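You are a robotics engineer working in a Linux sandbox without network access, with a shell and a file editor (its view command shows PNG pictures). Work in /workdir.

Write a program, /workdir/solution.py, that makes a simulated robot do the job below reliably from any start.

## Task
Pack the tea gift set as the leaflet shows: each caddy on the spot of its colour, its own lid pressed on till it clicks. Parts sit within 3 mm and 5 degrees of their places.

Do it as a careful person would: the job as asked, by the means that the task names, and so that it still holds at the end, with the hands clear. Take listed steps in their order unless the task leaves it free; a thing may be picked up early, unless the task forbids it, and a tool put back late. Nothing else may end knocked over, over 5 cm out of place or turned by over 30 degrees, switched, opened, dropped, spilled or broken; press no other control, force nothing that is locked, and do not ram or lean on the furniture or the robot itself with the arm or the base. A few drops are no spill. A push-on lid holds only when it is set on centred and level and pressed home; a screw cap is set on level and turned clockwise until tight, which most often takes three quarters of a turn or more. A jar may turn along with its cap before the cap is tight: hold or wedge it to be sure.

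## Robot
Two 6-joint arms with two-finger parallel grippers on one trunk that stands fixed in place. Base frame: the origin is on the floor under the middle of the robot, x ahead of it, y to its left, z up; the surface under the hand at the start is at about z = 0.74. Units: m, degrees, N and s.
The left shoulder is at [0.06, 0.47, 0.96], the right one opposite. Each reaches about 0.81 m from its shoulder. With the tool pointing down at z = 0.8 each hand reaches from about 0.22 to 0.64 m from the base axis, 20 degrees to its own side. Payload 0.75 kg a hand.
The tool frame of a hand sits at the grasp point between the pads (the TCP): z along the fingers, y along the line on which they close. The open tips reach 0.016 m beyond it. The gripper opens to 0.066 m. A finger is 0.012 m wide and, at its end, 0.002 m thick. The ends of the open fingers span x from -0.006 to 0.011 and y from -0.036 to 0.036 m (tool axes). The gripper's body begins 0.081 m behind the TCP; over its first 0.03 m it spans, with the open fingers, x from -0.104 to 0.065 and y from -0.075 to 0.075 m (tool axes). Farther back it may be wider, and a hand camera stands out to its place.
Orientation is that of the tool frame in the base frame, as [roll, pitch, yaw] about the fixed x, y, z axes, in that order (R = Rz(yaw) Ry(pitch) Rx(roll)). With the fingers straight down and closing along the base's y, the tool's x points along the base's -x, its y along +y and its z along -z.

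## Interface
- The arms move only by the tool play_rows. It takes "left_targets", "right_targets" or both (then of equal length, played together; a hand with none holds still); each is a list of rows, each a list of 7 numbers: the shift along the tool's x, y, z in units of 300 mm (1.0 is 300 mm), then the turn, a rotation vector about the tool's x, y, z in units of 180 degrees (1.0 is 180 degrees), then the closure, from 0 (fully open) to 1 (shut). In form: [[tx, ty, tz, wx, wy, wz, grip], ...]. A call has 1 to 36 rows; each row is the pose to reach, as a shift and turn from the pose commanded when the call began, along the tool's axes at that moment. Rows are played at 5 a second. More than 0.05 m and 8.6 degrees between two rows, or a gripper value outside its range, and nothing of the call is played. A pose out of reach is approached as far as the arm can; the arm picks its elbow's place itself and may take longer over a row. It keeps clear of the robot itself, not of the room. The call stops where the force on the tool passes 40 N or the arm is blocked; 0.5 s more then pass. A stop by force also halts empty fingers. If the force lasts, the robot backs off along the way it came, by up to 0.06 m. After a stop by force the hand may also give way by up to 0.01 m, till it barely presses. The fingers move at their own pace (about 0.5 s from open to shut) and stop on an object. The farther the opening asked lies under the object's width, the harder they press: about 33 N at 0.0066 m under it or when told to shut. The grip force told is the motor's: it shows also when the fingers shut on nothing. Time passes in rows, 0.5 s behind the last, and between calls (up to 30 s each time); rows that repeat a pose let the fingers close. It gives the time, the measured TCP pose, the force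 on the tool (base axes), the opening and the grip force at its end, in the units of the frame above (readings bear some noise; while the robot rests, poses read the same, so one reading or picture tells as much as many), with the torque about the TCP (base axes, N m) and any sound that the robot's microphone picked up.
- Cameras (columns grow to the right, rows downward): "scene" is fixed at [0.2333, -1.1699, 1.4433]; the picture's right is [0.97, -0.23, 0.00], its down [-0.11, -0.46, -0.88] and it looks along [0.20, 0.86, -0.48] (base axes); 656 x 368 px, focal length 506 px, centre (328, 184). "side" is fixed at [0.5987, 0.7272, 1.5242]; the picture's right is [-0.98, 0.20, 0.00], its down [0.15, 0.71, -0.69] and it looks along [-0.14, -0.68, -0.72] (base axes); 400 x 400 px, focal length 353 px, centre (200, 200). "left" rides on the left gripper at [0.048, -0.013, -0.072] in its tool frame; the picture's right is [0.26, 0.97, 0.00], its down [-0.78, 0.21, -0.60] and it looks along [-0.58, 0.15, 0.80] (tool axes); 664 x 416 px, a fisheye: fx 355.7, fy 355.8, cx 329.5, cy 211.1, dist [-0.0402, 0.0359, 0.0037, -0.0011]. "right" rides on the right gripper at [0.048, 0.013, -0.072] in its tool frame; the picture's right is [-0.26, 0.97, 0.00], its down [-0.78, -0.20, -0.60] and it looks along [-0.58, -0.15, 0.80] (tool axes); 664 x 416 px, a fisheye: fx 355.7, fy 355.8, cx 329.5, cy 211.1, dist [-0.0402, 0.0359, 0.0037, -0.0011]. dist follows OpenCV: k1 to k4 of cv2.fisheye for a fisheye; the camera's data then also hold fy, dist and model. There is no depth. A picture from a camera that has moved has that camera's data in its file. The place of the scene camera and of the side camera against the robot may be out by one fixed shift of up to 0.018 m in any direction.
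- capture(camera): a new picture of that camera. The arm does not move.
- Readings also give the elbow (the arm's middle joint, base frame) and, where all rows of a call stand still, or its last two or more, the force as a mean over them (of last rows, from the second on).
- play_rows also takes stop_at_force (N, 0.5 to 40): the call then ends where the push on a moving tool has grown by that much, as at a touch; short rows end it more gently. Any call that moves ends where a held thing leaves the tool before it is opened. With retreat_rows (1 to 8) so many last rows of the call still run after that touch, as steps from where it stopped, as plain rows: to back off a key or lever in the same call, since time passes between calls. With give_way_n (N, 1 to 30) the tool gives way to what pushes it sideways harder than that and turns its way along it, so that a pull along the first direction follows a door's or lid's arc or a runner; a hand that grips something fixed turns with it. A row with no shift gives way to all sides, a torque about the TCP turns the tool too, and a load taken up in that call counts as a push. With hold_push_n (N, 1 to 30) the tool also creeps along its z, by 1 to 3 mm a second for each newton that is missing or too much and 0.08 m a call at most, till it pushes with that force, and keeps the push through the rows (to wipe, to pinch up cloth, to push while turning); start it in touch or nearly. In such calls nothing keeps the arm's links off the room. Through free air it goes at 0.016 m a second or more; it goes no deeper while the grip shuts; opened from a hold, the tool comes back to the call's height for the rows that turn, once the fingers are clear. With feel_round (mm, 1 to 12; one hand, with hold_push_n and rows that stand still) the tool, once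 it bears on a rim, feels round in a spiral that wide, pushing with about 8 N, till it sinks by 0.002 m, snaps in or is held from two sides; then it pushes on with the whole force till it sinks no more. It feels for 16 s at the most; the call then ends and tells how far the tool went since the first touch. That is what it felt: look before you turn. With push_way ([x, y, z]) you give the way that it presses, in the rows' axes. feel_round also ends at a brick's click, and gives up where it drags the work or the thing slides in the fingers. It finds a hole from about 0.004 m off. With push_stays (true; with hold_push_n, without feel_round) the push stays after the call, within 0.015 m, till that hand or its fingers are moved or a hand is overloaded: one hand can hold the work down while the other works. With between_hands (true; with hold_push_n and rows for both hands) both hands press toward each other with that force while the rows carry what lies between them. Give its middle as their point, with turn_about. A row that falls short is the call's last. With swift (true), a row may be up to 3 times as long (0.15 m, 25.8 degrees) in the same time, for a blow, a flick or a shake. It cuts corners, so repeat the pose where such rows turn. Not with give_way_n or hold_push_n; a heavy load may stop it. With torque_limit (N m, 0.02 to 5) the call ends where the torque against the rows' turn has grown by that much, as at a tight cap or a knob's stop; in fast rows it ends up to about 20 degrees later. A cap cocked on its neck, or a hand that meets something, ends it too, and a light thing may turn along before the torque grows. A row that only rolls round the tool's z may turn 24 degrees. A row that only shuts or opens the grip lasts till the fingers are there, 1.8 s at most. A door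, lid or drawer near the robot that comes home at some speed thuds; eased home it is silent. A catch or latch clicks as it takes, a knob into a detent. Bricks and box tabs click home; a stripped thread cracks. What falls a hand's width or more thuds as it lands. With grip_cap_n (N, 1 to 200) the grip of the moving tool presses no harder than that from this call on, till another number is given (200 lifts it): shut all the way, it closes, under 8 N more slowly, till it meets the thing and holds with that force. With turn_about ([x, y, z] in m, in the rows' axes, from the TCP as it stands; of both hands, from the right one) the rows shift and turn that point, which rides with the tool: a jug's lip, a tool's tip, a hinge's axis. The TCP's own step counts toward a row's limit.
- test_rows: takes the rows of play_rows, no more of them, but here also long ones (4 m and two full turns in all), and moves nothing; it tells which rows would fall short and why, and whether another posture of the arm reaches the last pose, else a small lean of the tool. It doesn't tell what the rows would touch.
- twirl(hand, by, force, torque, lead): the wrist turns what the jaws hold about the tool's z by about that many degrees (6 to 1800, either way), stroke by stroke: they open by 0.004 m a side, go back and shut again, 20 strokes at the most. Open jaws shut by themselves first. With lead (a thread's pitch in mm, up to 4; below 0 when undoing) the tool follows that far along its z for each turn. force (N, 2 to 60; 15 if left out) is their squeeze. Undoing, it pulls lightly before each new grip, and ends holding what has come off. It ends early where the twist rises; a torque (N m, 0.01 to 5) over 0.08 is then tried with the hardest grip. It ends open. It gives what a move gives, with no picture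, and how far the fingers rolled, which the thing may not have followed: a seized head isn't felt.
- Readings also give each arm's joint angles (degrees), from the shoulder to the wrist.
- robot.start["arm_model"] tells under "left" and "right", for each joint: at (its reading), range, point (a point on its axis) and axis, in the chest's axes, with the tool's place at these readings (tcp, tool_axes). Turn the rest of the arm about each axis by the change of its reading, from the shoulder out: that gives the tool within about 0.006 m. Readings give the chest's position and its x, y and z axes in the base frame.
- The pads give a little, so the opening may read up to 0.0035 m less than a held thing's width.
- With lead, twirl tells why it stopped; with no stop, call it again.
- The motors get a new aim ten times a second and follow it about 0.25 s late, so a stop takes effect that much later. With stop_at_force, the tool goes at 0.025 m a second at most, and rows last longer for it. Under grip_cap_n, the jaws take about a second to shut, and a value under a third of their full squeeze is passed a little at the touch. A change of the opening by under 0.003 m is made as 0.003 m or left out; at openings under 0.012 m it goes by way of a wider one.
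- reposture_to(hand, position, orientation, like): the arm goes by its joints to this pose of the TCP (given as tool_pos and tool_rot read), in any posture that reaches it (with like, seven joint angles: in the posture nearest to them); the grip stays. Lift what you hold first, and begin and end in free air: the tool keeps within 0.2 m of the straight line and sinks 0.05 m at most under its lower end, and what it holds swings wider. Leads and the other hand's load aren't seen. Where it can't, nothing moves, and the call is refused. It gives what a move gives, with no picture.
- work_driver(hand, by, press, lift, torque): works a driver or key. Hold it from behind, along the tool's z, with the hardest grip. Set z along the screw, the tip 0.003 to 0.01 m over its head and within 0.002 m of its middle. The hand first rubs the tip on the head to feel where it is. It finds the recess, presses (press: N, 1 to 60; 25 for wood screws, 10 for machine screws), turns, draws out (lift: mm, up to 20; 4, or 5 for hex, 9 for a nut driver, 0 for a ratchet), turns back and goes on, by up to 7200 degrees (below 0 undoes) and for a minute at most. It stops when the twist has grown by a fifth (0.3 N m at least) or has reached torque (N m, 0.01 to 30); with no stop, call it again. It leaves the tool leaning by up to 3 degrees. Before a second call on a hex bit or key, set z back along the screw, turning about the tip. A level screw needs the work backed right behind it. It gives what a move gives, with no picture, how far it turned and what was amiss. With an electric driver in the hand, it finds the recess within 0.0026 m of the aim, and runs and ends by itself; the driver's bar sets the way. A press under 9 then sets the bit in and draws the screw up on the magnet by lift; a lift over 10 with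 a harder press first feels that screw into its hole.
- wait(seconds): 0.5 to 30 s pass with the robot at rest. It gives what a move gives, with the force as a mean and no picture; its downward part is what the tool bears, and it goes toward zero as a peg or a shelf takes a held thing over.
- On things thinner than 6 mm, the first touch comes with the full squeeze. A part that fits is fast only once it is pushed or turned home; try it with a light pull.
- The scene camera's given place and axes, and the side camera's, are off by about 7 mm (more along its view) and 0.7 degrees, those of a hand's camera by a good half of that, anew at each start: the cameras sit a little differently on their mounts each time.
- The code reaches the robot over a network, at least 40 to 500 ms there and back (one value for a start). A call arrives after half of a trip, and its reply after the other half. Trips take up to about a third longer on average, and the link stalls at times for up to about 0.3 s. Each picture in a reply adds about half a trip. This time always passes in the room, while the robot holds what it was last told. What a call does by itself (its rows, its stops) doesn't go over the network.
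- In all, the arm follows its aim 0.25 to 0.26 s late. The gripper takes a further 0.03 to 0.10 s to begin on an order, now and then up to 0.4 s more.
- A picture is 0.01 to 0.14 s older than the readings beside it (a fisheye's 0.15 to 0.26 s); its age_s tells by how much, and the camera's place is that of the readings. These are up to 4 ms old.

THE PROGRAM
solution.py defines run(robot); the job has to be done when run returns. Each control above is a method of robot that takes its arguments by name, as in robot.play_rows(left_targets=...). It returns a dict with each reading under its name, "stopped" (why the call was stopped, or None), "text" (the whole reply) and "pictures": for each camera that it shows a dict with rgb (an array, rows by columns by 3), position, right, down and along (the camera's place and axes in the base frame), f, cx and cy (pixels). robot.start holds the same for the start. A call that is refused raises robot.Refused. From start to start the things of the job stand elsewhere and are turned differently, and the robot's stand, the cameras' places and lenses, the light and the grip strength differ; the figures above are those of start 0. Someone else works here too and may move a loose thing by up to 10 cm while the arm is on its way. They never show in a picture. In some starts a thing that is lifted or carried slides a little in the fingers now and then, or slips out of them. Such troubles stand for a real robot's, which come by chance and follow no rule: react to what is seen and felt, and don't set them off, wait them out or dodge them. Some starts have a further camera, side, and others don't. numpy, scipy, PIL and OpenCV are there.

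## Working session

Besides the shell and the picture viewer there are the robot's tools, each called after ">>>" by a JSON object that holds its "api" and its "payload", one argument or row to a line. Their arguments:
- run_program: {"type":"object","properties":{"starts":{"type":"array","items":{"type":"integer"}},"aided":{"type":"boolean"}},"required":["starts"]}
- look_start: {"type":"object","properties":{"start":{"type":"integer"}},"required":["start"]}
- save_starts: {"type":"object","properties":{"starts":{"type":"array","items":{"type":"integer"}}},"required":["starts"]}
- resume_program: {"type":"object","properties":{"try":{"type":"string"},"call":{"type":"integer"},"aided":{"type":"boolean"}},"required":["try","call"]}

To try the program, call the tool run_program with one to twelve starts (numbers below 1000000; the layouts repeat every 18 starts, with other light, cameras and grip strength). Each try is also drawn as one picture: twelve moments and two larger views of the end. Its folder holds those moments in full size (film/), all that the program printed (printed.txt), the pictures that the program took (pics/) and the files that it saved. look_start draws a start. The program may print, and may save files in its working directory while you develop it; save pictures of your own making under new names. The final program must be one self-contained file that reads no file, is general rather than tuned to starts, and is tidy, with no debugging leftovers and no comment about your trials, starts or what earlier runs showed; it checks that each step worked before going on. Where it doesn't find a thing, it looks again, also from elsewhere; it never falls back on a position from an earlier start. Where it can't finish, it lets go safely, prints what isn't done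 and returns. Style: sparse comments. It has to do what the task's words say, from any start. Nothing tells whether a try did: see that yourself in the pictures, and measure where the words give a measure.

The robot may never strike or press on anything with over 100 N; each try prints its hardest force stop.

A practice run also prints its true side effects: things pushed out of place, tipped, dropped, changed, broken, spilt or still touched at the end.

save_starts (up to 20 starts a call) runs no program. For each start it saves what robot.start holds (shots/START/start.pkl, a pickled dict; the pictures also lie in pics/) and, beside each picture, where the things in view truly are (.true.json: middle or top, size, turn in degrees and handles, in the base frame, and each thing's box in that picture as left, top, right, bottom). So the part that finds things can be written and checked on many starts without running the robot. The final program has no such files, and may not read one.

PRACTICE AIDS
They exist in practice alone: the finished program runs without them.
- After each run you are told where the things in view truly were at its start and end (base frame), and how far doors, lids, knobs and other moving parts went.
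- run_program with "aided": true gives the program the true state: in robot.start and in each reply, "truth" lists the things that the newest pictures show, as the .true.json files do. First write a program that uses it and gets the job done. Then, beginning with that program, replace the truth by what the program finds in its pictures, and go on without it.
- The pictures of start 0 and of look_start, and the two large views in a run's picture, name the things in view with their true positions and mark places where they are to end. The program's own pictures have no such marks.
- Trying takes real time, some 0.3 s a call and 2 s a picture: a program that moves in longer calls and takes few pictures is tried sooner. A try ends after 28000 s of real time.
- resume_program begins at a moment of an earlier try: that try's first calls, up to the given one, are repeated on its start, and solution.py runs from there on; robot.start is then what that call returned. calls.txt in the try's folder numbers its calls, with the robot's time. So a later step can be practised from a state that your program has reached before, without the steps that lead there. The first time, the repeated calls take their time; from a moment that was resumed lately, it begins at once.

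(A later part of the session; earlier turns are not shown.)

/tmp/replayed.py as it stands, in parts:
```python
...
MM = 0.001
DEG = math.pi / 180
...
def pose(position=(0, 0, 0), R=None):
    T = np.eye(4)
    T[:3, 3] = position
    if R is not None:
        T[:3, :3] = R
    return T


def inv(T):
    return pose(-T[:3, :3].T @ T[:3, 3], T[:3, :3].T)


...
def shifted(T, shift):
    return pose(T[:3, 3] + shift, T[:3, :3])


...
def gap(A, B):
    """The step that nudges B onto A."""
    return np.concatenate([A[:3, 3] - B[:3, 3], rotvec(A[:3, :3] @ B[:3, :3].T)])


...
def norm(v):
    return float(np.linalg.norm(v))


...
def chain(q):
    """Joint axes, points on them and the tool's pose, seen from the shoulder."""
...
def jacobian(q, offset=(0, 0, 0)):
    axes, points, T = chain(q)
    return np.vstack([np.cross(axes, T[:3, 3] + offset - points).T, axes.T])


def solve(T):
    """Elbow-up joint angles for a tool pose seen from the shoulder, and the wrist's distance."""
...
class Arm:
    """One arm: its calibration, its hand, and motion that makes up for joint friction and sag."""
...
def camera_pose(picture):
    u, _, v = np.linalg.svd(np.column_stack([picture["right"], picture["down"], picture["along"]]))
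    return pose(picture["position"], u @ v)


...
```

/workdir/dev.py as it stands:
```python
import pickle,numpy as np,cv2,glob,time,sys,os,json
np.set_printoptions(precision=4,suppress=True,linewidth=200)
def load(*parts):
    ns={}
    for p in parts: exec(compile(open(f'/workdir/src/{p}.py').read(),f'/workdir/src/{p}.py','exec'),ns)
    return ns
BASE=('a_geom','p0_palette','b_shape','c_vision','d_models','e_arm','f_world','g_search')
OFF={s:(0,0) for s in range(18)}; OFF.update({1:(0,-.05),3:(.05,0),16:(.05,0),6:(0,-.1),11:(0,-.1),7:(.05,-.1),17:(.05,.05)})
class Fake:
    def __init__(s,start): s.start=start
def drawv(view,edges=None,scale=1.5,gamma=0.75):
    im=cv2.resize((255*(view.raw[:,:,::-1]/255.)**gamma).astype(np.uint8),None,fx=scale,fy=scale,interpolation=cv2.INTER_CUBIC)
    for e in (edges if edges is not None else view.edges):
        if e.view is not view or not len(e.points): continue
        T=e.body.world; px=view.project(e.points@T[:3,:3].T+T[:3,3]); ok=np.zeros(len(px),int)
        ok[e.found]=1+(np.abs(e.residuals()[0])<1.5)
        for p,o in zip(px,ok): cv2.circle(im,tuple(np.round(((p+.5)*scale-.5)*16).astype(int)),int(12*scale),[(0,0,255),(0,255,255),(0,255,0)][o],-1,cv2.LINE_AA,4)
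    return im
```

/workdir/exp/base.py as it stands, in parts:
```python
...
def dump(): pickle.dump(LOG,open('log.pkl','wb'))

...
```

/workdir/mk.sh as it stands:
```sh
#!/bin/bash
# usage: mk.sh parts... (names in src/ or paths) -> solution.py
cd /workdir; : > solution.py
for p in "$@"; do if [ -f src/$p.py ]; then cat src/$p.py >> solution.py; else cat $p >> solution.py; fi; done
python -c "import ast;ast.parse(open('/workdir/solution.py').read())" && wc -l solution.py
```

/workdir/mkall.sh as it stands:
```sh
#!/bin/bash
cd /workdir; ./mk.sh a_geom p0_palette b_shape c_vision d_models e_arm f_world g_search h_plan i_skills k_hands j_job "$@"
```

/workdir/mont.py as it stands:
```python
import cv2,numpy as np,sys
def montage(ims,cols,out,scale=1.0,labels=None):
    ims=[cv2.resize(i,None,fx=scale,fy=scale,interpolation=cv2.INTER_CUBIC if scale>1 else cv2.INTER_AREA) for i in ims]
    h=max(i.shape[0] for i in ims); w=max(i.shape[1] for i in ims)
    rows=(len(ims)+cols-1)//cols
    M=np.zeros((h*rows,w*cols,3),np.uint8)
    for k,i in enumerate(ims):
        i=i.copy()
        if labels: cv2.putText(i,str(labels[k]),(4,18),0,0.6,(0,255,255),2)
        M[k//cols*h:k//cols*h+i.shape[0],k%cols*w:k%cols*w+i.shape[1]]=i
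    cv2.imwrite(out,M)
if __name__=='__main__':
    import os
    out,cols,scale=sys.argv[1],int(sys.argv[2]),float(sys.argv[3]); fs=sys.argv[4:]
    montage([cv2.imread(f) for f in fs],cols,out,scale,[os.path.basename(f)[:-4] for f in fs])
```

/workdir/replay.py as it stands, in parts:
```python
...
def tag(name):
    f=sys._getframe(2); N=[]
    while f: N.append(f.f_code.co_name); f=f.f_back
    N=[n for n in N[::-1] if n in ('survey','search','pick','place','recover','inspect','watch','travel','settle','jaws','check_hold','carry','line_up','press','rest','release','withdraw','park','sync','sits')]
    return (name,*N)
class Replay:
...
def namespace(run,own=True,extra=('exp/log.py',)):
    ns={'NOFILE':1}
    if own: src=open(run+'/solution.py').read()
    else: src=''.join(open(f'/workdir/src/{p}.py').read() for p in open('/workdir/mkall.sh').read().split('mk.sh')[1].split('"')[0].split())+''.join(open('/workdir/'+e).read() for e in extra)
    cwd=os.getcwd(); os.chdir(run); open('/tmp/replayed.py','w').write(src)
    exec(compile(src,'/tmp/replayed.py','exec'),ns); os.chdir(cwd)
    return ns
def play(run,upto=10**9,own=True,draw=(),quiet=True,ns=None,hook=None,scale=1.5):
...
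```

```bash
cd /workdir && cut -c1-420 runs/015_start33/dev.txt | head -50
```

```text
[46 99s] FOUND [('cover', 576, -366, 0), ('long div', 478, -222, 0), ('short di', 363, -21, 0), ('short di', 403, -21, 0), ('short di', 323, -21, 0), ('green ca', 619, 308, 0), ('blue cad', 443, 284, 0), ('orange c', 302, 126, 0), ('black ca', 343, 300, 0), ('green li', 617, 390, 0), ('blue lid', 518, 364, 0), ('orange l', 517, 217, 0), ('black li', 339, 397, 0), ('cup', 594, 473, 88), ('cup', 438, 193, 0), ('cup', 3
[46 99s] MAT [-0.4 -0.3 -0.  -0.   0.   0. ] ['green', 'blue', 'orange', 'black'] worst [('est-true [ 0.1 -0.6 -1.4] tilt 0.1/0', 'cover'), ('est-true [ 0.3  1.2 -0.3] tilt 87.7/87', 'cup'), ('est-true [-0.8  0.3  0.1] tilt 0.1/0', 'black caddy')]
[46 99s] PICK long divider right lean 20 x -50 cost 0.8 final at [ 478. -222.  765.] q [ 39.  29. 110. -26.  27.  62.]
[48 134s]  watch 151/155 moved [-0.1 -0.   0.  -0.   0.  -0.1] est-true [-0.1 -0.4 -0.1] tilt 0.1/0
[50 142s]  watch 95/101 moved [ 0.  -0.1  0.   0.   0.   0.1] est-true [-0.1 -0.5 -0.1] tilt 0.1/0
[52 144s]  watch 145/151 moved [ 0.  0.  0.  0.  0. -0.] est-true [-0.1 -0.4 -0.1] tilt 0.1/0
[53 146s]   settle 1 [ 0.3 -0.5 -0.2 -0.1 -0.2 -0. ]
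[54 148s]   jaws -5 -> 2.0 32.8 [ 0.2  2.7  0.6  0.6 -0.1  0. ]
[56 149s]  hold 43/46 moved [-2.8 -1.1 -4.4  0.3  3.2  0.1] w 2.0 est-true [2.  0.8 4.4] tilt 3.1/0
[58 158s]  hold 45/47 moved [-3.2 -0.3  0.3  1.1 -2.7 -1.7] w 2.0 est-true [-1.3  4.4  6.1] tilt 3.7/3
[62 166s]   settle 4 [-1.2  0.   0.5 -0.1  0.1  0.7]
[63 166s]  hold 45/48 moved [-1.1  1.1  3.7 -0.2  2.7 -1. ] w 2.0 est-true [-0.8  7.   4.2] tilt 2.8/3
[67 176s]   settle 4 [-0.  -0.7  0.5 -0.2  0.1 -0. ]
[68 176s]  hold 47/48 moved [ 0.1 -0.   0.2 -0.   0.3  0.1] w 2.0 est-true [-1.8  7.1  7.8] tilt 0.6/4
[70 180s]  hold 50/51 moved [ 2.2 -0.6  6.4  0.4  6.7  0.7] w 2.0 est-true [-1.4  9.8  5.2] tilt 6.2/8
[70 180s] TROUBLE the long divider doesn't go in
[73 188s]  hold 49/53 moved [ 1.4  0.   2.   0.   2.3 -0.1] w 2.0 est-true [-1.3 10.2  7.1] tilt 2.7/5
[76 193s]   settle 3 [-0.  -0.4  0.2  0.1 -0.1 -0. ]
[77 193s]  hold 49/52 moved [ 0.5 -0.   0.8  0.   0.5 -0.1] w 2.0 est-true [-1.7 10.5  6. ] tilt 0.5/3
[79 197s]  hold 52/59 moved [ 7.6 -0.7  6.8  0.4  7.6 -0. ] w 2.0 est-true [-1.2  9.8  2.2] tilt 7.2/8
[79 197s] TROUBLE the long divider doesn't go in
[82 204s]  hold 49/58 moved [ 0.  -0.   0.1  0.   0.1 -0. ] w 2.0 est-true [-0.7 10.5  3.1] tilt 0.5/3
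[83 207s]   settle 1 [-0.4 -0.5  0.   0.2 -0.  -0.1]
[84 207s]  hold 49/59 moved [-0. -0.  0.  0. -0. -0.] w 2.0 est-true [-0.6 10.   3. ] tilt 0.2/2
[86 210s]  hold 47/57 moved [ 8.1  0.1  3.1 -0.2  7.2 -0.3] w 2.0 est-true [-1.   8.8  2.2] tilt 6.9/8
[86 210s] TROUBLE the long divider doesn't go in
[90 228s]  hold 26/47 moved [-0.6 -0.1 -0.4  0.  -0.4  0. ] w 2.0 est-true [9.  1.2 3.3] tilt 0.5/3
[91 230s]   settle 1 [ 0.1  0.4  0.8  0.3  0.  -0.3]
[92 230s]  hold 11/32 moved [-0.4  0.  -0.1  0.  -0.5  0. ] w 2.0 est-true [8.5 1.  4. ] tilt 0.7/2
[93 233s]   press 0.5 [-0.2  0.2  2.5  0.2 -0.5 -0.1] F [-5.91, -3.81, 11.76] q [  49.   31.  126. -108.   35.  154.]
[94 235s]   jaws 20 -> 20.1 0.4 [ 1.7 -0.9 -1.5  0.3  0.3 -0.7]
[96 237s]  released 37/43 off [-0.6 -0.  -0.9  0.6 -1.9  0.8] est-true [ 7.6 -0.4 -1. ] tilt 2.1/0
[96 237s] PICK long divider right lean 28 x -35 cost 1.0 final at [ 477. -222.  764.] q [ 40.  29. 114. -56.  21.  90.]
[98 245s]  watch 153/157 moved [-4.5  0.2  1.2 -0.7  2.  -0.5] est-true [ 0.4 -0.2  0.2] tilt 0.1/0
[100 252s]  watch 115/130 moved [-0.   0.2 -0.   0.4 -0.  -0.1] est-true [ 0.4 -0.   0.2] tilt 0.3/0
[102 255s]  watch 90/92 moved [ 0.   0.   0.   0.1  0.  -0. ] est-true [ 0.4 -0.   0.2] tilt 0.4/0
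[103 257s]   settle 1 [-0.2  0.  -0.4  0.1 -0.1 -0.1]
[104 258s]   jaws -5 -> 2.0 32.4 [-0.3  1.7  0.3  0.3  0.3  0. ]
[106 260s]  hold 35/49 moved [ 1.  -0.3 -0.8  0.1  3.2 -0.2] w 1.7 est-true [-0.1  2.1  9.6] tilt 3.5/2
[108 268s]  hold 49/57 moved [ 0.8 -0.7  3.3  0.8 -1.3 -2.2] w 1.7 est-true [-1.5  0.9  6.4] tilt 2.1/1
[112 276s]   settle 4 [ 0.7  0.   1.2  0.1 -0.2  0.1]
[113 276s]  hold 52/59 moved [ 0.2  0.   0.3 -0.   0.4 -0.1] w 1.7 est-true [-0.9  1.9  6.8] tilt 0.4/2
[114 278s]   settle 1 [ 0.4  0.2  1.3  0.2 -0.3  0.1]
[115 278s]  hold 51/59 moved [-0.1  0.   0.1 -0.   0.  -0.1] w 1.7 est-true [-1.1  2.1  6.4] tilt 0.3/2
[118 283s]   settle 3 [ 0.2 -0.6 -1.  -0.2  0.2  0.1]
[119 283s]  hold 50/57 moved [-0.2  0.   0.  -0.  -0.2 -0. ] w 1.7 est-true [-1.2  1.3  7.2] tilt 0.0/2
[121 286s]  hold 51/60 moved [-0.2  0.   0.1 -0.  -0.2 -0. ] w 1.7 est-true [-0.4  2.6  6.8] tilt 0.3/2
[122 290s]   press 4 [ 1.3  0.5  6.9  0.1 -0.8  0.6] F [-2.25, -1.29, 13.98] q [ 33.  60.  48.  31.  58. -68.]
[123 292s]   rest [-0.2  0.1  1.8 -0.1 -0.1  0.2]
[124 293s]   jaws 20 -> 19.7 0.0 [ 0.8  1.4  0.4  0.5 -0.  -0.3]
```

```bash
cd /workdir && grep -E "PICK|TROUBLE|FOUND|SEATED|SITS|MAT|TEXT|STOP" runs/015_start28/dev.txt | cut -c1-230 | head -70
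```

```text
[46 98s] FOUND [('cover', 480, -439, 0), ('long div', 485, -217, 0), ('short di', 369, -17, 0), ('short di', 409, -17, 0), ('short di', 329, -18, 0), ('green ca', 649, 337, 0), ('blue cad', 353, 125, 0), ('orange c', 516, 196, 0),
[46 98s] MAT [-0.3 -0.3 -0.   0.   0.   0. ] ['green', 'blue', 'orange', 'black'] worst [('est-true [-0.6  0.9  5.9] tilt 16.8/0', 'cup'), ('est-true [-0.2 -0.4 -1. ] tilt 0.0/0', 'cover'), ('est-true [-1.   0.1  0.9] tilt 0.6/0',
[46 98s] PICK long divider right lean 20 x -50 cost 0.8 final at [ 485. -217.  765.] q [ 39.  28. 111. -27.  28.  66.]
[81 185s] NOT SEATED long divider [3.4 3.9 2.4] est-true [  2.   -2.5 -15.3] tilt 2.4/7
[81 185s] TROUBLE the long divider doesn't sit in its place
[81 185s] PICK long divider right lean 28 x -35 cost 0.8 final at [542. -17. 773.] q [ 33.  61.  45.  29.  61. -64.]
[103 226s] SITS long divider [0.4 0.  0.3] est-true [-0.9 -0.6 -0.1] tilt 0.0/0
[103 226s] PICK short divider right lean 10 x -24 cost 0.4 final at [409. -17. 765.] q [ 48.  47.  71.   8.  55. -42.]
[132 276s] SITS short divider [1.  0.  0.1] est-true [ 0.   0.1 -0.1] tilt 0.0/0
[132 276s] PICK short divider right lean 20 x -38 cost 0.7 final at [369. -18. 765.] q [ 48.  37.  92.  22.  37. -53.]
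[160 322s] SITS short divider [ 0.6 -0.   0.1] est-true [-0.6 -0.3 -0.2] tilt 0.0/0
[160 322s] PICK short divider left lean 20 x -26 cost 0.5 final at [329. -18. 765.] q [-55.  39.  87. -21.  37.  45.]
[185 373s] SITS short divider [ 0.5 -0.   0.3] est-true [ 0.5  0.1 -0.2] tilt 0.1/0
[185 373s] PICK green caddy left lean 20 x -0 cost 0.2 final at [649. 336. 778.] q [-12.  48.  66.  -3.  45.   1.]
[211 412s] NOT SEATED green caddy [3.1 0.1 0.2] est-true [ 0.1 -0.3 -0.3] tilt 0.3/0
[211 412s] TROUBLE the green caddy doesn't sit in its place
[211 412s] PICK blue caddy right lean 35 x -3 cost 0.5 final at [353. 125. 778.] q [64. 52. 64. -6. 28. 13.]
[233 455s] NOT SEATED blue caddy [2.3 0.2 0.1] est-true [-0.1 -0.7 -0.2] tilt 0.1/0
[233 455s] TROUBLE the blue caddy doesn't sit in its place
[233 455s] PICK orange caddy left lean 0 x 4 cost 1.8 relay [384.  87. 749.] at [517. 195. 778.] q [-31.  48.  66.  -2.  66.  -3.]
[251 493s] PICK orange caddy right lean 28 x -2 cost 0.3 final at [384.  89. 780.] q [60. 52. 61. -1. 39.  5.]
[275 538s] SITS orange caddy [1.  0.1 0.1] est-true [-0.6 -0.  -0.2] tilt 0.1/0
[275 538s] PICK black caddy left lean 0 x 4 cost 1.7 relay [384.  87. 749.] at [304. 291. 779.] q [-35.  13. 130.  -3.  37.  -7.]
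[295 578s] PICK black caddy right lean 20 x -0 cost 0.2 final at [383.  87. 779.] q [60. 58. 47. -1. 55.  5.]
[316 619s] NOT SEATED black caddy [2.2 0.  0.2] est-true [-0.2  0.2 -0.4] tilt 0.2/0
[316 619s] TROUBLE the black caddy doesn't sit in its place
[316 619s] PICK green caddy left lean 20 x -0 cost 0.2 final at [575.  82. 786.] q [-36.  58.  45.  -6.  57.   8.]
[325 642s] STOP play_rows stopped in row 6 (left hand): the held thing left the tool; the commanded pose is now the measured one
[325 642s] TEXT stopped in row 6 (left hand): the held thing left the tool; the commanded pose is now the measured one
[325 642s] TROUBLE the lift was stopped
[334 657s] FOUND [('green ca', 574, 83, 0)] missing [] 1s
[334 657s] PICK blue caddy left lean 28 x -2 cost 0.7 final at [574.  18. 786.] q [-40.  63.  37.  -4.  52.   2.]
[342 671s] TROUBLE the fingers met something
[344 675s] PICK black caddy right lean 20 x -0 cost 0.3 final at [ 572. -115.  786.] q [ 33.  51.  60.   6.  49. -10.]
[364 710s] SITS black caddy [0.9 0.1 0.1] est-true [-0.8 -0.4 -0.3] tilt 0.1/0
[364 710s] PICK green caddy left lean 20 x -0 cost 1.0 final at [573.  82. 778.] q [-36.  58.  47.  -6.  55.   8.]
[369 725s] TROUBLE something has moved
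[377 739s] FOUND [] missing ['green caddy'] 2s
[393 774s] FOUND [] missing ['green caddy'] 4s
[410 812s] FOUND [('green ca', 575, 93, 0)] missing [] 3s
[410 812s] PICK blue caddy left lean 28 x -2 cost 0.8 final at [574.  18. 786.] q [-40.  63.  36.  -5.  52.   2.]
[419 835s] TROUBLE the fingers met something
[421 839s] PICK green caddy left lean 20 x -0 cost 0.8 final at [574.  82. 778.] q [-36.  58.  47.  -6.  55.   8.]
[425 844s] TROUBLE something has moved
[433 859s] FOUND [] missing ['green caddy'] 1s
[451 896s] FOUND [] missing ['green caddy'] 4s
[468 932s] FOUND [('green ca', 573, 94, 0)] missing [] 3s
[468 932s] PICK blue caddy left lean 35 x -3 cost 1.1 final at [574.  18. 786.] q [-40.  57.  52.  -6.  36.   4.]
[473 950s] TROUBLE something has moved
[481 970s] FOUND [] missing ['green caddy'] 1s
[497 1002s] FOUND [] missing ['green caddy'] 4s
[514 1042s] FOUND [('green ca', 570, 95, 0)] missing [] 3s
[514 1042s] PICK green caddy left lean 20 x -0 cost 0.5 final at [570.  95. 778.] q [-40.  59.  45.  13.  61. -48.]
[517 1057s] TROUBLE the green caddy needs another grip
[517 1057s] PICK blue caddy left lean 35 x -3 cost 0.9 final at [574.  18. 787.] q [-40.  57.  52.  -6.  36.   4.]
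[521 1066s] TROUBLE something has moved
[529 1084s] FOUND [] missing ['green caddy'] 1s
[545 1117s] FOUND [] missing ['green caddy'] 5s
[562 1156s] FOUND [('green ca', 571, 95, 0)] missing [] 4s
[562 1156s] PICK green caddy left lean 20 x -0 cost 0.6 final at [571.  95. 778.] q [-40.  60.  44.  13.  61. -48.]
[565 1172s] TROUBLE the green caddy needs another grip
[565 1172s] PICK blue caddy left lean 28 x -2 cost 0.7 final at [574.  18. 787.] q [-40.  63.  37.  -5.  52.   2.]
[590 1214s] SITS blue caddy [1.6 0.2 0.1] est-true [ 0.4 -0.5 -0.2] tilt 0.2/0
[590 1214s] PICK green caddy left lean 20 x -0 cost 1.2 final at [572.  85. 778.] q [-36.  57.  49.  -6.  54.   9.]
[592 1216s] TROUBLE something has moved
[598 1227s] FOUND [] missing ['green caddy'] 2s
[614 1262s] FOUND [('green ca', 571, 82, 0)] missing [] 4s
[614 1262s] PICK green caddy left lean 28 x -2 cost 2.6 final at [571.  82. 778.] q [-36.  52.  62.  -9.  38.  11.]
[616 1271s] TROUBLE something has moved
```

```bash
cd /workdir && awk -F'[][ ]' '$2>=185 && $2<=233 || $2>=295 && $2<=345' runs/015_start28/dev.txt | grep -v "watch" | cut -c1-140
```

```text
[185 373s]  released 45/59 off [-0.4  0.2 -0.   0.3  0.   0.3] est-true [ 0.6  0.1 -0.2] tilt 0.3/0
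[185 373s] SITS short divider [ 0.5 -0.   0.3] est-true [ 0.5  0.1 -0.2] tilt 0.1/0
[185 373s] PICK green caddy left lean 20 x -0 cost 0.2 final at [649. 336. 778.] q [-12.  48.  66.  -3.  45.   1.]
[192 386s]   settle 3 [ 0.1 -0.4  0.4 -0.1  0.   0. ]
[193 387s]   jaws 40 -> 46.6 24.7 [ 0.2 -0.2  0.3  0.3 -0.2  0. ]
[195 389s]  hold 88/98 moved [-1.1  0.  -0.6 -0.2 -0.3  0. ] w 46.6 est-true [ 0.  -0.1  1. ] tilt 0.3/0
[197 394s]  hold 78/96 moved [-0.   0.1 -0.1 -0.   0.   0. ] w 46.6 est-true [-0.6 -0.3  0.5] tilt 0.5/1
[199 397s]   settle 2 [-0.   0.1 -0.8  0.2 -0.   0.2]
[200 397s]  hold 59/86 moved [ 0.6 -0.3 -0.1  0.3  0.5 -0.1] w 46.6 est-true [-0.7 -0.2  0.6] tilt 0.6/0
[204 403s]   settle 4 [-1.4  1.3 -1.3  0.2  0.3  0. ]
[205 403s]  hold 58/85 moved [ 0.1 -0.2  0.   0.2  0.1 -0. ] w 46.6 est-true [-1.   0.1 -0. ] tilt 0.5/0
[206 405s]   settle 1 [0.1 0.9 0.  0.  0.  0. ]
[207 405s]  hold 64/87 moved [ 0.3 -0.  -0.1 -0.   0.2  0. ] w 46.6 est-true [-0.5  0.6  0.4] tilt 0.3/1
[208 408s]   press 0.5 [ 1.7 -0.   3.2 -0.2 -0.4  0.2] F [0.86, -0.27, 1.13] q [-36.  56.  49.  -5.  53.   8.]
[209 410s]   jaws 65 -> 64.6 0.1 [ 0.4 -0.  -0.3  0.  -0.1  0. ]
[211 412s]  released 67/88 off [ 2.7 -0.7  1.  -0.9  0.1  0. ] est-true [-0.2 -0.3  0.7] tilt 0.9/0
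[211 412s] NOT SEATED green caddy [3.1 0.1 0.2] est-true [ 0.1 -0.3 -0.3] tilt 0.3/0
[211 412s] TROUBLE the green caddy doesn't sit in its place
[211 412s] PICK blue caddy right lean 35 x -3 cost 0.5 final at [353. 125. 778.] q [64. 52. 64. -6. 28. 13.]
[217 430s]   settle 1 [ 0.7 -0.8 -1.8 -0.2 -0.  -0.1]
[218 432s]   jaws 40 -> 46.9 25.0 [0.6 0.8 0.6 0.1 0.2 0.2]
[220 434s]  hold 81/100 moved [-1.7  0.1  0.1 -0.1 -0.3  0. ] w 46.9 est-true [-0.9 -0.  -0.3] tilt 0.5/1
[222 440s]  hold 75/87 moved [ 0.6 -0.   1.   0.  -0.6 -0. ] w 46.6 est-true [-0.  -0.2  0.8] tilt 1.1/0
[226 446s]   settle 4 [-1.5  0.2 -0.2 -0.   0.2  0.5]
[227 446s]  hold 63/78 moved [ 0.6 -0.  -0.3  0.   0.6 -0. ] w 46.6 est-true [-0.3 -0.3 -0.1] tilt 0.8/1
[228 448s]   settle 1 [ 0.1 -0.2 -0.7  0.  -0.2  0. ]
[229 448s]  hold 62/76 moved [ 0.3  0.1 -0.2 -0.1  0.3  0. ] w 46.6 est-true [-0.6 -1.1  0.5] tilt 0.1/0
[230 451s]   press 0.5 [ 1.5  0.2  2.2  0.1 -0.4 -0. ] F [-5.97, -5.61, 0.73] q [43. 63. 40.  2. 41.  0.]
[231 453s]   jaws 65 -> 64.6 0.0 [ 0.2  0.1  0.1  0.  -0.1 -0.1]
[233 455s]  released 70/80 off [ 1.2  1.   0.9  0.3  0.2 -0. ] est-true [-0.7 -1.1  0.5] tilt 0.3/0
[233 455s] NOT SEATED blue caddy [2.3 0.2 0.1] est-true [-0.1 -0.7 -0.2] tilt 0.1/0
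[233 455s] TROUBLE the blue caddy doesn't sit in its place
[233 455s] PICK orange caddy left lean 0 x 4 cost 1.8 relay [384.  87. 749.] at [517. 195. 778.] q [-31.  48.  66.  -2.  66.  -3.]
[295 578s]  released 69/79 off [-0.3 -0.3  1.1 -0.9 -0.2 -0. ] est-true [-0.8 -0.1  0.7] tilt 0.9/0
[295 578s] PICK black caddy right lean 20 x -0 cost 0.2 final at [383.  87. 779.] q [60. 58. 47. -1. 55.  5.]
[302 598s]   settle 2 [ 0.1 -0.1  0.4  0.  -0.   0.1]
[303 600s]   jaws 40 -> 46.6 24.4 [ 0.9  0.9  0.1  0.2 -0.1 -0. ]
[305 602s]  hold 84/99 moved [-1.7 -0.2  0.1  0.3 -0.2 -0.1] w 46.6 est-true [-0.4  0.1  0.6] tilt 0.4/0
[307 607s]  hold 72/97 moved [-0.2  0.   0.  -0.  -0.2  0. ] w 46.6 est-true [-0.9 -0.6  0.3] tilt 0.2/1
[311 614s]   settle 4 [-0.7 -0.8 -0.8 -0.1  0.1 -0.1]
[312 614s]  hold 58/88 moved [-0.6  0.4  0.6 -0.5 -0.5  0.2] w 46.6 est-true [ 0.  -0.1  0.5] tilt 0.7/1
[313 616s]   press 0.5 [-1.2  0.8  1.7  0.3 -0.   0.1] F [-3.61, -2.53, 0.78] q [33. 51. 58.  5. 51. -9.]
[314 617s]   jaws 65 -> 64.6 0.1 [ 0.   0.2 -0.1 -0.3 -0.2 -0.1]
[316 619s]  released 58/87 off [-1.5  1.7  0.9  2.  -0.8 -0. ] est-true [0.1 0.8 0.5] tilt 2.1/0
[316 619s] NOT SEATED black caddy [2.2 0.  0.2] est-true [-0.2  0.2 -0.4] tilt 0.2/0
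[316 619s] TROUBLE the black caddy doesn't sit in its place
[316 619s] PICK green caddy left lean 20 x -0 cost 0.2 final at [575.  82. 786.] q [-36.  58.  45.  -6.  57.   8.]
[323 638s]   settle 2 [-0.3  0.  -0.4  0.2 -0.3 -0.2]
[324 639s]   jaws 40 -> 46.6 24.4 [ 0.8 -0.1  0.1  0.1 -0.1 -0.3]
[325 642s] STOP play_rows stopped in row 6 (left hand): the held thing left the tool; the commanded pose is now the measured one
[325 642s] TEXT stopped in row 6 (left hand): the held thing left the tool; the commanded pose is now the measured one
[325 642s] TROUBLE the lift was stopped
[326 643s]   jaws 56 -> 55.8 0.0 [-0.  -0.3 -0.3 -0.1 -0.   0.1]
[334 657s] FOUND [('green ca', 574, 83, 0)] missing [] 1s
[334 657s] PICK blue caddy left lean 28 x -2 cost 0.7 final at [574.  18. 786.] q [-40.  63.  37.  -4.  52.   2.]
[342 671s]   settle 4 [ 2.6 -2.   6.  -0.3 -0.7 -0.2]
[342 671s] TROUBLE the fingers met something
[343 673s]   jaws 66 -> 65.6 0.1 [ 0.  -0.  -0.2  0.1 -0.1  0. ]
[344 675s] PICK black caddy right lean 20 x -0 cost 0.3 final at [ 572. -115.  786.] q [ 33.  51.  60.   6.  49. -10.]
```

```bash
cd /workdir && export OMP_NUM_THREADS=1 && cat > t27.py <<'E'
from replay import *
import pickle
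out=[]
for run in sys.argv[1:]:
    ns=namespace(run); A=ns['Arm']; f=A.follow
    def follow(s,path,free=True,hold=2,f=f,ns=ns):
        q0=s.q.copy(); a0=ns['solve'](s.command)[0]; r=f(s,path,free,hold)
        out.append(dict(side=s.side,q0=q0,a0=a0,t=path[-1],q1=s.q.copy(),a1=ns['solve'](s.command)[0],free=free,n=len(path),i=ns['POS'].i,run=run,tag=tag('x'),held=s.held is not None,prev=path[-3] if len(path)>2 else q0)); return r
    A.follow=follow
    play(run,ns=ns,upto=420)
pickle.dump(out,open('moves.pkl','wb'))
E
time python t27.py runs/015_start28 runs/015_start33 2>&1 | tail -3; python - <<'E'
import pickle,numpy as np
np.set_printoptions(precision=2,suppress=True,linewidth=200,sign=' ')
M=pickle.load(open('/workdir/moves.pkl','rb')); D=np.pi/180
for m in M:
    if m['run'].endswith('28') and (197<m['i']<209 or 222<m['i']<231):
        print(m['i'],m['n'],'want',(m['t']-m['q0'])/D,'got',(m['q1']-m['q0'])/D,'lag',(m['q1']-m['a1'])/D)
E
```

```text
Stopped, as the long divider can't be put down. Not packed: long divider, short divider, short divider, short divider, green caddy, blue caddy, orange caddy, black caddy, green lid, blue lid, orange lid, black lid, cup, cup, cup, cup, cover
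The hands may not be clear: the long divider can't be put down
198 3 want [ 0.3   2.67  1.7  -0.55 -4.81  0.78] got [ 0.24  2.56  1.95 -0.63 -4.83  0.96] lag [-0.15  0.44  0.38  0.08  0.15 -0.07]
199 1 want [ 0.06  0.11 -0.25  0.08  0.02 -0.18] got [-0.02  0.21 -0.32  0.38  0.05 -0.51] lag [-0.2   0.58  0.88  0.18  0.22 -0.28]
201 1 want [-0.03 -0.42  0.77  0.01 -0.99  0.03] got [-0.   -0.49  0.74  0.02 -1.16 -0.07] lag [-0.07  2.69  0.21  0.11 -0.01 -0.27]
202 1 want [-0.03  0.08  0.03 -0.01  0.17  0.1 ] got [ 0.    0.48 -0.09 -0.01  0.02  0.11] lag [-0.07  0.92  0.45  0.1   0.03 -0.22]
203 1 want [-0.03 -0.4   0.12 -0.    0.15 -0.01] got [-0.01 -0.61 -0.1  -0.01  0.31 -0.03] lag [-0.07  2.61  0.    0.09  0.26 -0.19]
204 1 want [-0.03  0.21  0.22  0.01 -0.16  0.03] got [-0.01  0.04  0.73  0.05 -0.17 -0.01] lag [-0.09  0.53  0.62  0.14  0.08 -0.2 ]
206 1 want [-0.09  0.25 -0.71  0.16 -0.01 -0.14] got [-0.02  0.15 -0.54  0.16 -0.03 -0.11] lag [ 0.03  0.51  1.14  0.02  0.11 -0.08]
208 3 want [-0.06  0.58  0.04 -0.11 -0.77  0.03] got [-0.02  0.28 -0.07  0.02 -0.92 -0.13] lag [ 0.04  0.25  0.61  0.3  -0.07 -0.31]
223 4 want [ 0.07  3.57  0.04  0.2  -2.52 -0.04] got [ 0.01  3.83 -0.89  0.22 -2.26 -0.09] lag [-0.16  1.11 -0.3  -0.29  0.76  0.13]
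224 1 want [ 0.06 -0.26  0.93 -0.01 -0.26  0.05] got [ 0.03 -0.01  0.03 -0.31  0.08  0.25] lag [-0.16  2.85 -0.92 -0.42  0.96  0.32]
225 1 want [ 0.03 -0.25  0.9   0.3  -0.33 -0.2 ] got [ 0.02 -0.17  0.81 -0.06 -0.34 -0.02] lag [ 0.02  2.82 -0.36 -0.64  0.79  0.46]
226 1 want [ 0.01 -0.08  0.09  0.35  0.   -0.18] got [ 0.01 -0.25  0.39  0.83  0.06 -0.83] lag [ 0.03  2.62 -0.01  0.01  0.49 -0.28]
228 1 want [-0.08 -0.18  0.5  -0.06 -1.08 -0.14] got [-0.08 -0.31  0.97 -0.12 -1.59 -0.2 ] lag [ 0.21  2.56  0.31  0.01  0.29  0.07]
230 2 want [-0.01  0.53 -0.08 -0.09 -0.38 -0.02] got [-0.02  0.39 -0.31 -0.39 -0.54  0.09] lag [ 0.02  0.86  0.19 -0.26  0.39  0.23]
real	3m40.245s
user	3m36.232s
sys	0m3.828s
```

```bash
cd /workdir && ls runs/015_start28/pics | sed -n '1,8p' | tr '\n' ' '; cat > pic.py <<'E'
"""python pic.py run call,call,... -> v/r.png raw pictures of these calls"""
import sys,cv2,numpy as np
from replay import Replay
from mont import montage
R=Replay(sys.argv[1]); C=[int(a) for a in sys.argv[2].split(',')]
ims=[(255*(cv2.imread(next(f for (i,c),f in R.files.items() if i==k-1))/255.)**.7).astype(np.uint8) for k in C]
montage(ims,2 if len(C)<=4 else 3,'v/r.png',float(sys.argv[3]) if len(sys.argv)>3 else 1.0,C)
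E
python pic.py runs/015_start28 222,227,229,233
```

```text
000_left.json 000_left.png 000_right.json 000_right.png 000_scene.json 000_scene.png 000_side.json 000_side.png 
```

View /workdir/v/r.png

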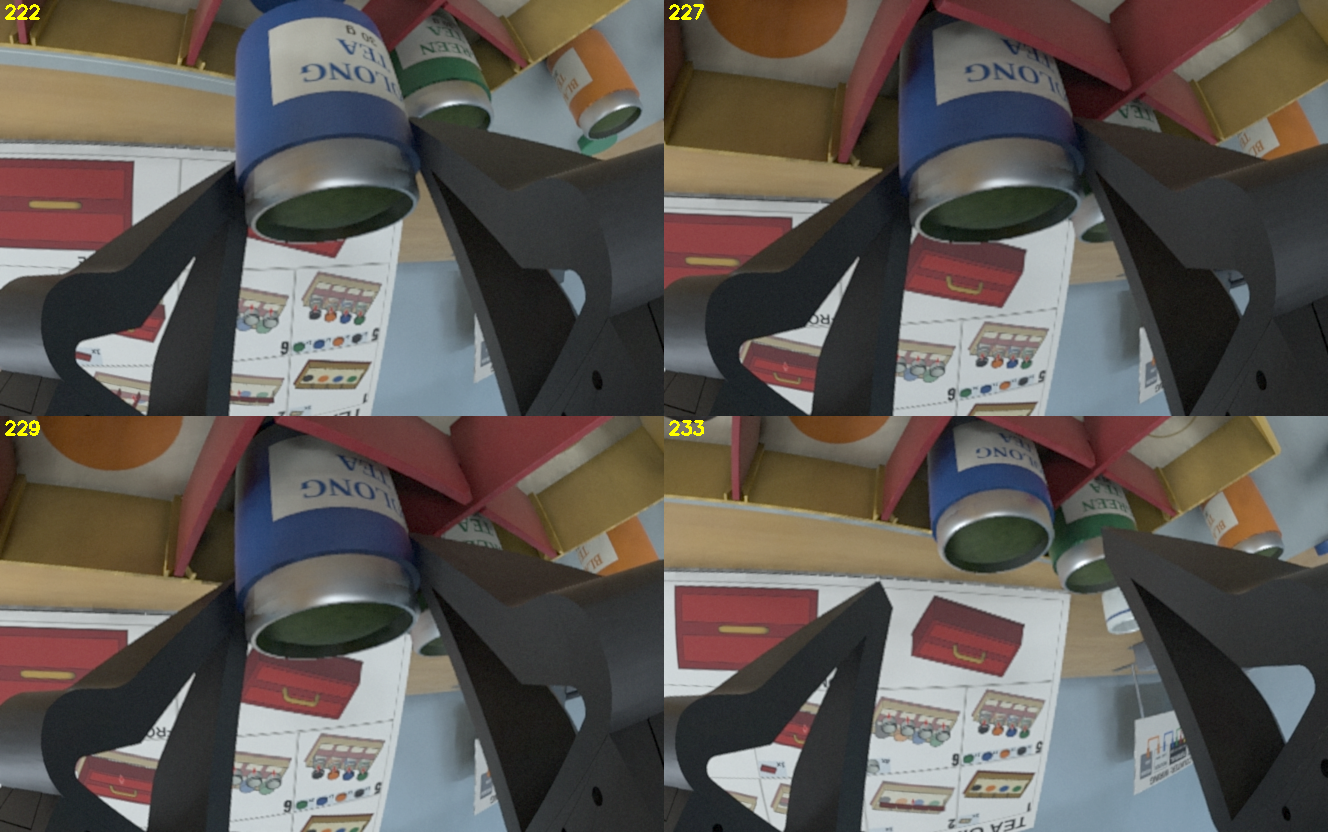

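```bash
cd /workdir && export OMP_NUM_THREADS=1 && cat > /tmp/a.py <<'E'
import sys; sys.path.insert(0,'/workdir')
from dev import *
globals().update(load(*BASE))
np.set_printoptions(precision=2,suppress=True,linewidth=200,sign=' ')
st,L=pickle.load(open('runs/015_start28/calls.pkl','rb'))
def q_of(rep,side):
    sh=np.array([0.06,0.47*(1 if side=='left' else -1),0.96]); R=Rotation.from_euler('xyz',rep[side+'_tool_rot'],degrees=True).as_matrix()
    return solve(shifted(pose(rep[side+'_tool_pos'],R),-sh))[0]/DEG, np.array(rep[side+'_tool_pos'])
M=pickle.load(open('moves.pkl','rb')); M=[m for m in M if m['run'].endswith('28')]
rows=[]
for a,b in zip(M,M[1:]):
    if a['side']==b['side'] and np.allclose(a['a1'],b['a0'],atol=1e-6) and b['i']-a['i']==2:
        rows.append((L[b['i']-2][2]['time']-L[a['i']-1][2]['time'],(a['q1']-a['a1'])/DEG,(b['q0']-a['q1'])/DEG,(chain(b['q0'])[2]-chain(a['q1'])[2])[:3,3]*1e3, L[b['i']-2][0]))
for r in rows[20:34]: print(f'{r[0]:.1f}',*r[1:])
# creep over long waits: parked arm
for i in (25,26,27,28,30,34,40,46): print(i,L[i-1][2].get('time'),L[i-1][0],q_of(L[i-1][2],'left') if 'left_tool_rot' in L[i-1][2] else None)
E
python /tmp/a.py
```

```text
Traceback (most recent call last):
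  File "/tmp/a.py", line 13, in <module>
    rows.append((L[b['i']-2][2]['time']-L[a['i']-1][2]['time'],(a['q1']-a['a1'])/DEG,(b['q0']-a['q1'])/DEG,(chain(b['q0'])[2]-chain(a['q1'])[2])[:3,3]*1e3, L[b['i']-2][0]))
                 ~~~~~~~~~~~~~~^^^^^^^^
KeyError: 'time'
```

```bash
cd /workdir && export OMP_NUM_THREADS=1 && sed -i "s/rows.append((L\[b\['i'\]-2\]\[2\]\['time'\]-L\[a\['i'\]-1\]\[2\]\['time'\],/rows.append((0,/" /tmp/a.py && python /tmp/a.py; python -c "
import pickle
st,L=pickle.load(open('/workdir/runs/015_start28/calls.pkl','rb')); print(L[4][2].keys(), L[4][2]['text'][:300])"
```

```text
0.0 [ 0.23  0.26  0.76 -0.23 -0.27 -0.37] [ 0.08 -0.    0.02  0.04 -0.02  0.14] [-0.17  0.65 -0.06] capture
0.0 [-0.14  0.17  0.76 -0.07 -0.3  -0.14] [ 0.01 -0.04  0.12  0.03 -0.07  0.08] [-0.41  0.05 -0.19] capture
0.0 [-0.15  1.54 -0.02  0.43  0.45 -0.16] [ 0.09  0.04  0.02 -0.03 -0.04  0.18] [-0.47  0.48 -0.39] capture
0.0 [ 0.33  0.06  0.56  0.51  0.92 -0.13] [ 0.11 -0.07  0.2  -0.11 -0.13  0.3 ] [-1.03  0.19 -0.23] capture
0.0 [-0.13  0.1   0.65  0.07  0.11  0.15] [ 0.04 -0.01  0.   -0.28 -0.19  0.18] [ 0.5  0.6  0.3] play_rows
0.0 [ 0.01  1.81  0.93 -0.62 -0.59  0.75] [ 0.12 -0.05  0.12 -0.1  -0.01  0.33] [-0.93  0.28 -0.12] capture
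0.0 [ 0.12  0.15  1.26 -0.22 -0.18  0.  ] [-0.    0.03 -0.02  0.07 -0.01  0.02] [-0.07  0.21 -0.1 ] capture
0.0 [ 0.02  2.7  -0.58 -0.45  0.73  0.72] [-0.01 -0.05  0.14  0.09 -0.11  0.01] [-0.1   0.02 -0.07] capture
0.0 [-0.03  2.57 -0.31 -0.17  0.42  0.18] [ 0.01 -0.11  0.27  0.04 -0.15  0.  ] [-0.39 -0.12 -0.24] capture
0.0 [-0.06  1.43 -0.42 -0.37  0.67  0.29] [-0.   -0.04  0.15  0.04 -0.1   0.  ] [-0.22 -0.05 -0.31] capture
0.0 [-0.23  0.2   0.72 -0.14 -0.43  0.12] [ 0.01 -0.12  0.28  0.06 -0.19  0.01] [-0.39 -0.01 -0.24] capture
0.0 [-0.02  1.42  0.01 -0.19  0.57  0.16] [-0.02  0.04  0.4   0.09 -0.77 -0.19] [ 0.8  0.1 -2.2] play_rows
0.0 [ 0.16  2.5   0.07  0.11 -0.41  0.09] [ 0.03 -0.05  0.11  0.01 -0.1   0.08] [-0.24  0.23 -0.08] capture
0.0 [ 0.03  0.93 -0.05  0.01  0.43  0.19] [ 0.07 -0.15  0.36 -0.01 -0.24  0.13] [-0.72  0.31 -0.35] capture
25 None capture None
26 59.3 play_rows (array([ -0.28, -19.7 , 119.84,  -1.71,  79.47,  -2.57]), array([ 0.31,  0.46,  1.01]))
27 64.3 play_rows (array([ -0.25, -19.73, 119.95,  -1.72,  79.5 ,  -2.54]), array([ 0.31,  0.46,  1.01]))
28 None capture None
30 None capture None
34 None capture None
40 None capture None
46 None capture None
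dict_keys(['stopped', 'text', 'taken', 'truth', 'pictures', 'tag']) taken
```

```bash
cd /workdir && export OMP_NUM_THREADS=1 && cat > /tmp/b.py <<'E'
import sys; sys.path.insert(0,'/workdir')
from dev import *
globals().update(load(*BASE))
np.set_printoptions(precision=2,suppress=True,linewidth=200,sign=' ')
M=pickle.load(open('moves.pkl','rb'))
for run in ('28','33'):
  st,L=pickle.load(open(f'runs/015_start{run}/calls.pkl','rb'))
  for side in ('left','right'):
    arm=Arm(Fake(st),side); G=[]
    for a,b in zip(L,L[1:]):
        if a[0]=='play_rows' and b[0]=='capture' and b[1]['camera']==side:
            R=Rotation.from_euler('xyz',a[2][side+'_tool_rot'],degrees=True).as_matrix(); H=pose(a[2][side+'_tool_pos'],R)
            P=camera_pose(b[2]['pictures'][side])@inv(arm.mount); G.append(gap(inv(H)@P,pose())/[MM,MM,MM,DEG,DEG,DEG])
    G=np.array(G); print(run,side,len(G),np.median(G,0),G.std(0))
print({k:v for k,v in L[4][2]['pictures']['left'].items()})
# lag by direction and posture
for side in ('left','right'):
  print(side)
  for m in [m for m in M if m['side']==side and m['run'].endswith('28') and m['free'] and m['n']>8][::5]:
    print(m['i'],(m['q1']/DEG).round(),np.sign(m['t']-m['prev']).astype(int),(m['q1']-m['a1'])/DEG)
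E
python /tmp/b.py
```

```text
28 left 124 [ 0.46  0.07  0.11 -0.02  0.01  0.08] [ 0.29  0.2   0.19  0.04  0.03  0.03]
28 right 107 [ 0.31  0.42  0.13 -0.02 -0.03  0.07] [ 0.35  0.18  0.21  0.04  0.04  0.03]
33 left 11 [ 0.18  0.26 -0.17  0.01 -0.05 -0.05] [ 0.35  0.12  0.17  0.03  0.03  0.03]
33 right 47 [ 0.15 -0.2  -0.   -0.01 -0.01 -0.07] [ 0.28  0.35  0.18  0.04  0.05  0.03]
{'position': array([ 0.39,  0.09,  1.05]), 'right': array([ 0.36,  0.93, -0.04]), 'down': array([ 0.65, -0.22,  0.73]), 'along': array([ 0.67, -0.29, -0.69]), 'f': 355.7, 'cx': 329.5, 'cy': 211.1, 'fy': 355.8, 'dist': array([-0.04,  0.04,  0.  , -0.  ]), 'model': 'fisheye', 'age_s': 0.174}
left
6 [-34.  52.  37. -13.  80.  46.] [ 1  1 -1 -1 -1  1] [-0.14  0.12  1.4   0.18 -0.27 -0.16]
20 [ -5.  14.  87.  -9. 100.  -5.] [ 1 -1  1 -1 -1  1] [-0.12  1.6  -0.3   0.4   0.42 -0.11]
164 [-54.  32.  90. -19.  43.  44.] [ 1 -1  1 -1 -1  1] [-0.14  2.11 -0.16  0.35  0.47 -0.42]
235 [-30.  43.  62.  -2.  74.  -3.] [-1  1 -1 -1 -1 -1] [ 0.07  0.51  0.82  0.17  0.08 -0.05]
318 [-35.  49.  53.  -6.  59.   8.] [-1  1 -1 -1 -1  1] [ 0.15  0.41  0.93  0.2   0.24 -0.3 ]
390 [-34.  44.  45. -12.  75.  52.] [-1  1 -1 -1 -1  1] [ 0.12  0.33  0.93  0.18  0.28 -0.15]
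right
2 [  0. -20. 120.   0.  79.   0.] [-1 -1  1  1 -1 -1] [ 0.52  0.81  0.35 -0.   -0.21  0.53]
37 [ 16.  18.  80.  -1.  86. -33.] [-1 -1  1 -1  1 -1] [-0.04  1.65  0.36  0.19 -0.31 -0.21]
82 [48. 55. 40. -8. 79. 51.] [ 1  1 -1 -1  1  1] [ 0.03  0.93 -0.05  0.01  0.43  0.19]
135 [ 46.  29.  94.  19.  42. -52.] [-1 -1  1  1 -1 -1] [ 0.22  1.76  0.1  -0.28 -0.    0.36]
234 [ -1. -21. 121.   0.  79.   4.] [-1 -1  1 -1  1  1] [ 0.06  0.83 -0.09  0.04  0.14 -0.28]
306 [ 33.  48.  57.   5.  56. -10.] [-1  1  1  1 -1 -1] [ 0.04  0.47  0.44 -0.42  0.49  0.14]
409 [57. 14. 88. -5. 73. 55.] [ 1 -1  1 -1 -1  1] [-0.2   1.77  0.08  0.42  0.28 -0.7 ]
```

```bash
cd /workdir && export OMP_NUM_THREADS=1 && cat > /tmp/b.py <<'E'
import sys; sys.path.insert(0,'/workdir')
from dev import *
globals().update(load(*BASE))
np.set_printoptions(precision=2,suppress=True,linewidth=200,sign=' ')
for run in ('28','33'):
  st,L=pickle.load(open(f'runs/015_start{run}/calls.pkl','rb'))
  for side in ('left','right'):
    arm=Arm(Fake(st),side); G=[]; B=[]; J=[]
    for a,b in zip(L,L[1:]):
        if a[0]=='play_rows' and b[0]=='capture' and b[1]['camera']==side:
            R=Rotation.from_euler('xyz',a[2][side+'_tool_rot'],degrees=True).as_matrix(); H=pose(a[2][side+'_tool_pos'],R)
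            P=camera_pose(b[2]['pictures'][side])@inv(arm.mount); B.append(gap(P,H)/[MM,MM,MM,DEG,DEG,DEG])
            q=solve(shifted(P,-arm.shoulder))[0]/DEG; j=np.array(a[2][side+'_joint angles'])[[0,1,3,4,5,6]]; J.append(np.abs(q)-np.abs(j))
    B=np.array(B); print(run,side,np.median(B,0),B.std(0),'| joints',np.median(J,0),np.std(J,0))
np.set_printoptions(precision=7); print(L[4][2]['pictures']['left']['position'],L[4][2]['pictures']['left']['right'])
E
python /tmp/b.py
```

```text
28 left [-0.32  0.33 -0.2   0.03 -0.02 -0.08] [ 0.24  0.2   0.17  0.03  0.03  0.03] | joints [-0.   -0.22  0.4   0.   -0.2   0.05] [ 0.04  0.13  0.18  0.06  0.1   0.07]
28 right [-0.47  0.25 -0.2   0.05 -0.   -0.06] [ 0.24  0.27  0.21  0.03  0.03  0.04] | joints [ 0.05 -0.18  0.33  0.04 -0.22  0.12] [ 0.04  0.11  0.14  0.08  0.08  0.18]
33 left [ 0.    0.34  0.03 -0.02 -0.03  0.05] [ 0.25  0.17  0.14  0.02  0.04  0.03] | joints [-0.02 -0.19  0.34  0.01 -0.22  0.05] [ 0.04  0.1   0.23  0.07  0.12  0.08]
33 right [ 0.24 -0.   -0.08 -0.01 -0.04  0.06] [ 0.26  0.29  0.19  0.03  0.03  0.03] | joints [ 0.   -0.03  0.06  0.04 -0.02  0.07] [ 0.05  0.05  0.08  0.11  0.07  0.11]
[ 0.387   0.0875  1.0466] [ 0.3567  0.9333 -0.042 ]
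```

```bash
cd /workdir && export OMP_NUM_THREADS=1 && cat > /tmp/c.py <<'E'
import sys; sys.path.insert(0,'/workdir')
from dev import *
globals().update(load(*BASE))
np.set_printoptions(precision=2,suppress=True,linewidth=200,sign=' ')
M=pickle.load(open('moves.pkl','rb'))
def ev(gs,go,gsl,gol,clip=.8):
    E=[];Q=[]
    for run in ('28','33'):
        for side in ('left','right'):
            lag=np.array([[0.15, 2.2, 0.95, 0.2, 0.35, 0.2], [-0.15, 0.3, 0.1, -0.2, -0.2, -0.2]]) * DEG
            for m in M:
                if not(m['run'].endswith(run) and m['side']==side and m['free']): continue
                d=m['t']-m['prev']; way=np.sign(d)*(np.abs(d)>0.05*DEG); moved=(np.abs(m['q1']-m['q0'])>0.06*DEG)&(way!=0)
                sc=np.ones(6); sc[1]=max(.5,norm(chain(m['t'])[1][3,:2])/.52)
                pred=(lag.mean(0)+way*(lag[1]-lag[0])/2)*sc; miss=((m['q1']-m['a1'])-pred)*moved
                short=m['n']<3
                if m['n']<=4 and m['q1'][1]>25*DEG: E.append((jacobian(m['t'])@miss)[:3]*1e3); Q.append(np.where(moved,miss/DEG,np.nan))
                own=np.outer([-1,1],way)>0
                lag+=np.clip(miss,-clip*DEG,clip*DEG)*np.where(own,gs if short else gsl,go if short else gol)
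    E=np.array(E); a=np.hypot(E[:,0],E[:,1]); print((gs,go,gsl,gol),len(E),'across',np.percentile(a,[50,90]),'up',np.percentile(np.abs(E[:,2]),[50,90]),np.nanmedian(np.abs(Q),0))
for g in ((0,0,0,0),(.5,.2,.5,.2),(.3,.3,.3,.3),(.5,.5,.5,.5),(.8,0,.8,.5),(.8,.4,.8,.5),(.6,.3,.3,.2),(.6,.1,.3,.2),(1,.5,.5,.5)): ev(*g)
E
python /tmp/c.py
```

```text
(0, 0, 0, 0) 155 across [ 1.14  2.58] up [ 1.43  3.25] [ 0.07  0.17  0.3   0.19  0.27  0.17]
(0.5, 0.2, 0.5, 0.2) 155 across [ 1.03  2.51] up [ 1.16  3.43] [ 0.08  0.16  0.28  0.17  0.24  0.18]
(0.3, 0.3, 0.3, 0.3) 155 across [ 1.04  2.4 ] up [ 1.25  3.5 ] [ 0.08  0.15  0.33  0.15  0.23  0.19]
(0.5, 0.5, 0.5, 0.5) 155 across [ 1.14  2.64] up [ 1.29  3.49] [ 0.09  0.16  0.32  0.16  0.25  0.19]
(0.8, 0, 0.8, 0.5) 155 across [ 1.12  3.09] up [ 1.45  3.88] [ 0.08  0.17  0.3   0.14  0.23  0.21]
(0.8, 0.4, 0.8, 0.5) 155 across [ 1.12  2.75] up [ 1.35  3.83] [ 0.08  0.16  0.29  0.16  0.24  0.21]
(0.6, 0.3, 0.3, 0.2) 155 across [ 1.03  2.31] up [ 1.09  3.39] [ 0.08  0.15  0.28  0.17  0.23  0.18]
(0.6, 0.1, 0.3, 0.2) 155 across [ 1.09  2.38] up [ 1.12  3.29] [ 0.08  0.15  0.3   0.16  0.24  0.16]
(1, 0.5, 0.5, 0.5) 155 across [ 1.09  2.62] up [ 1.15  3.49] [ 0.07  0.17  0.28  0.15  0.26  0.2 ]
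```

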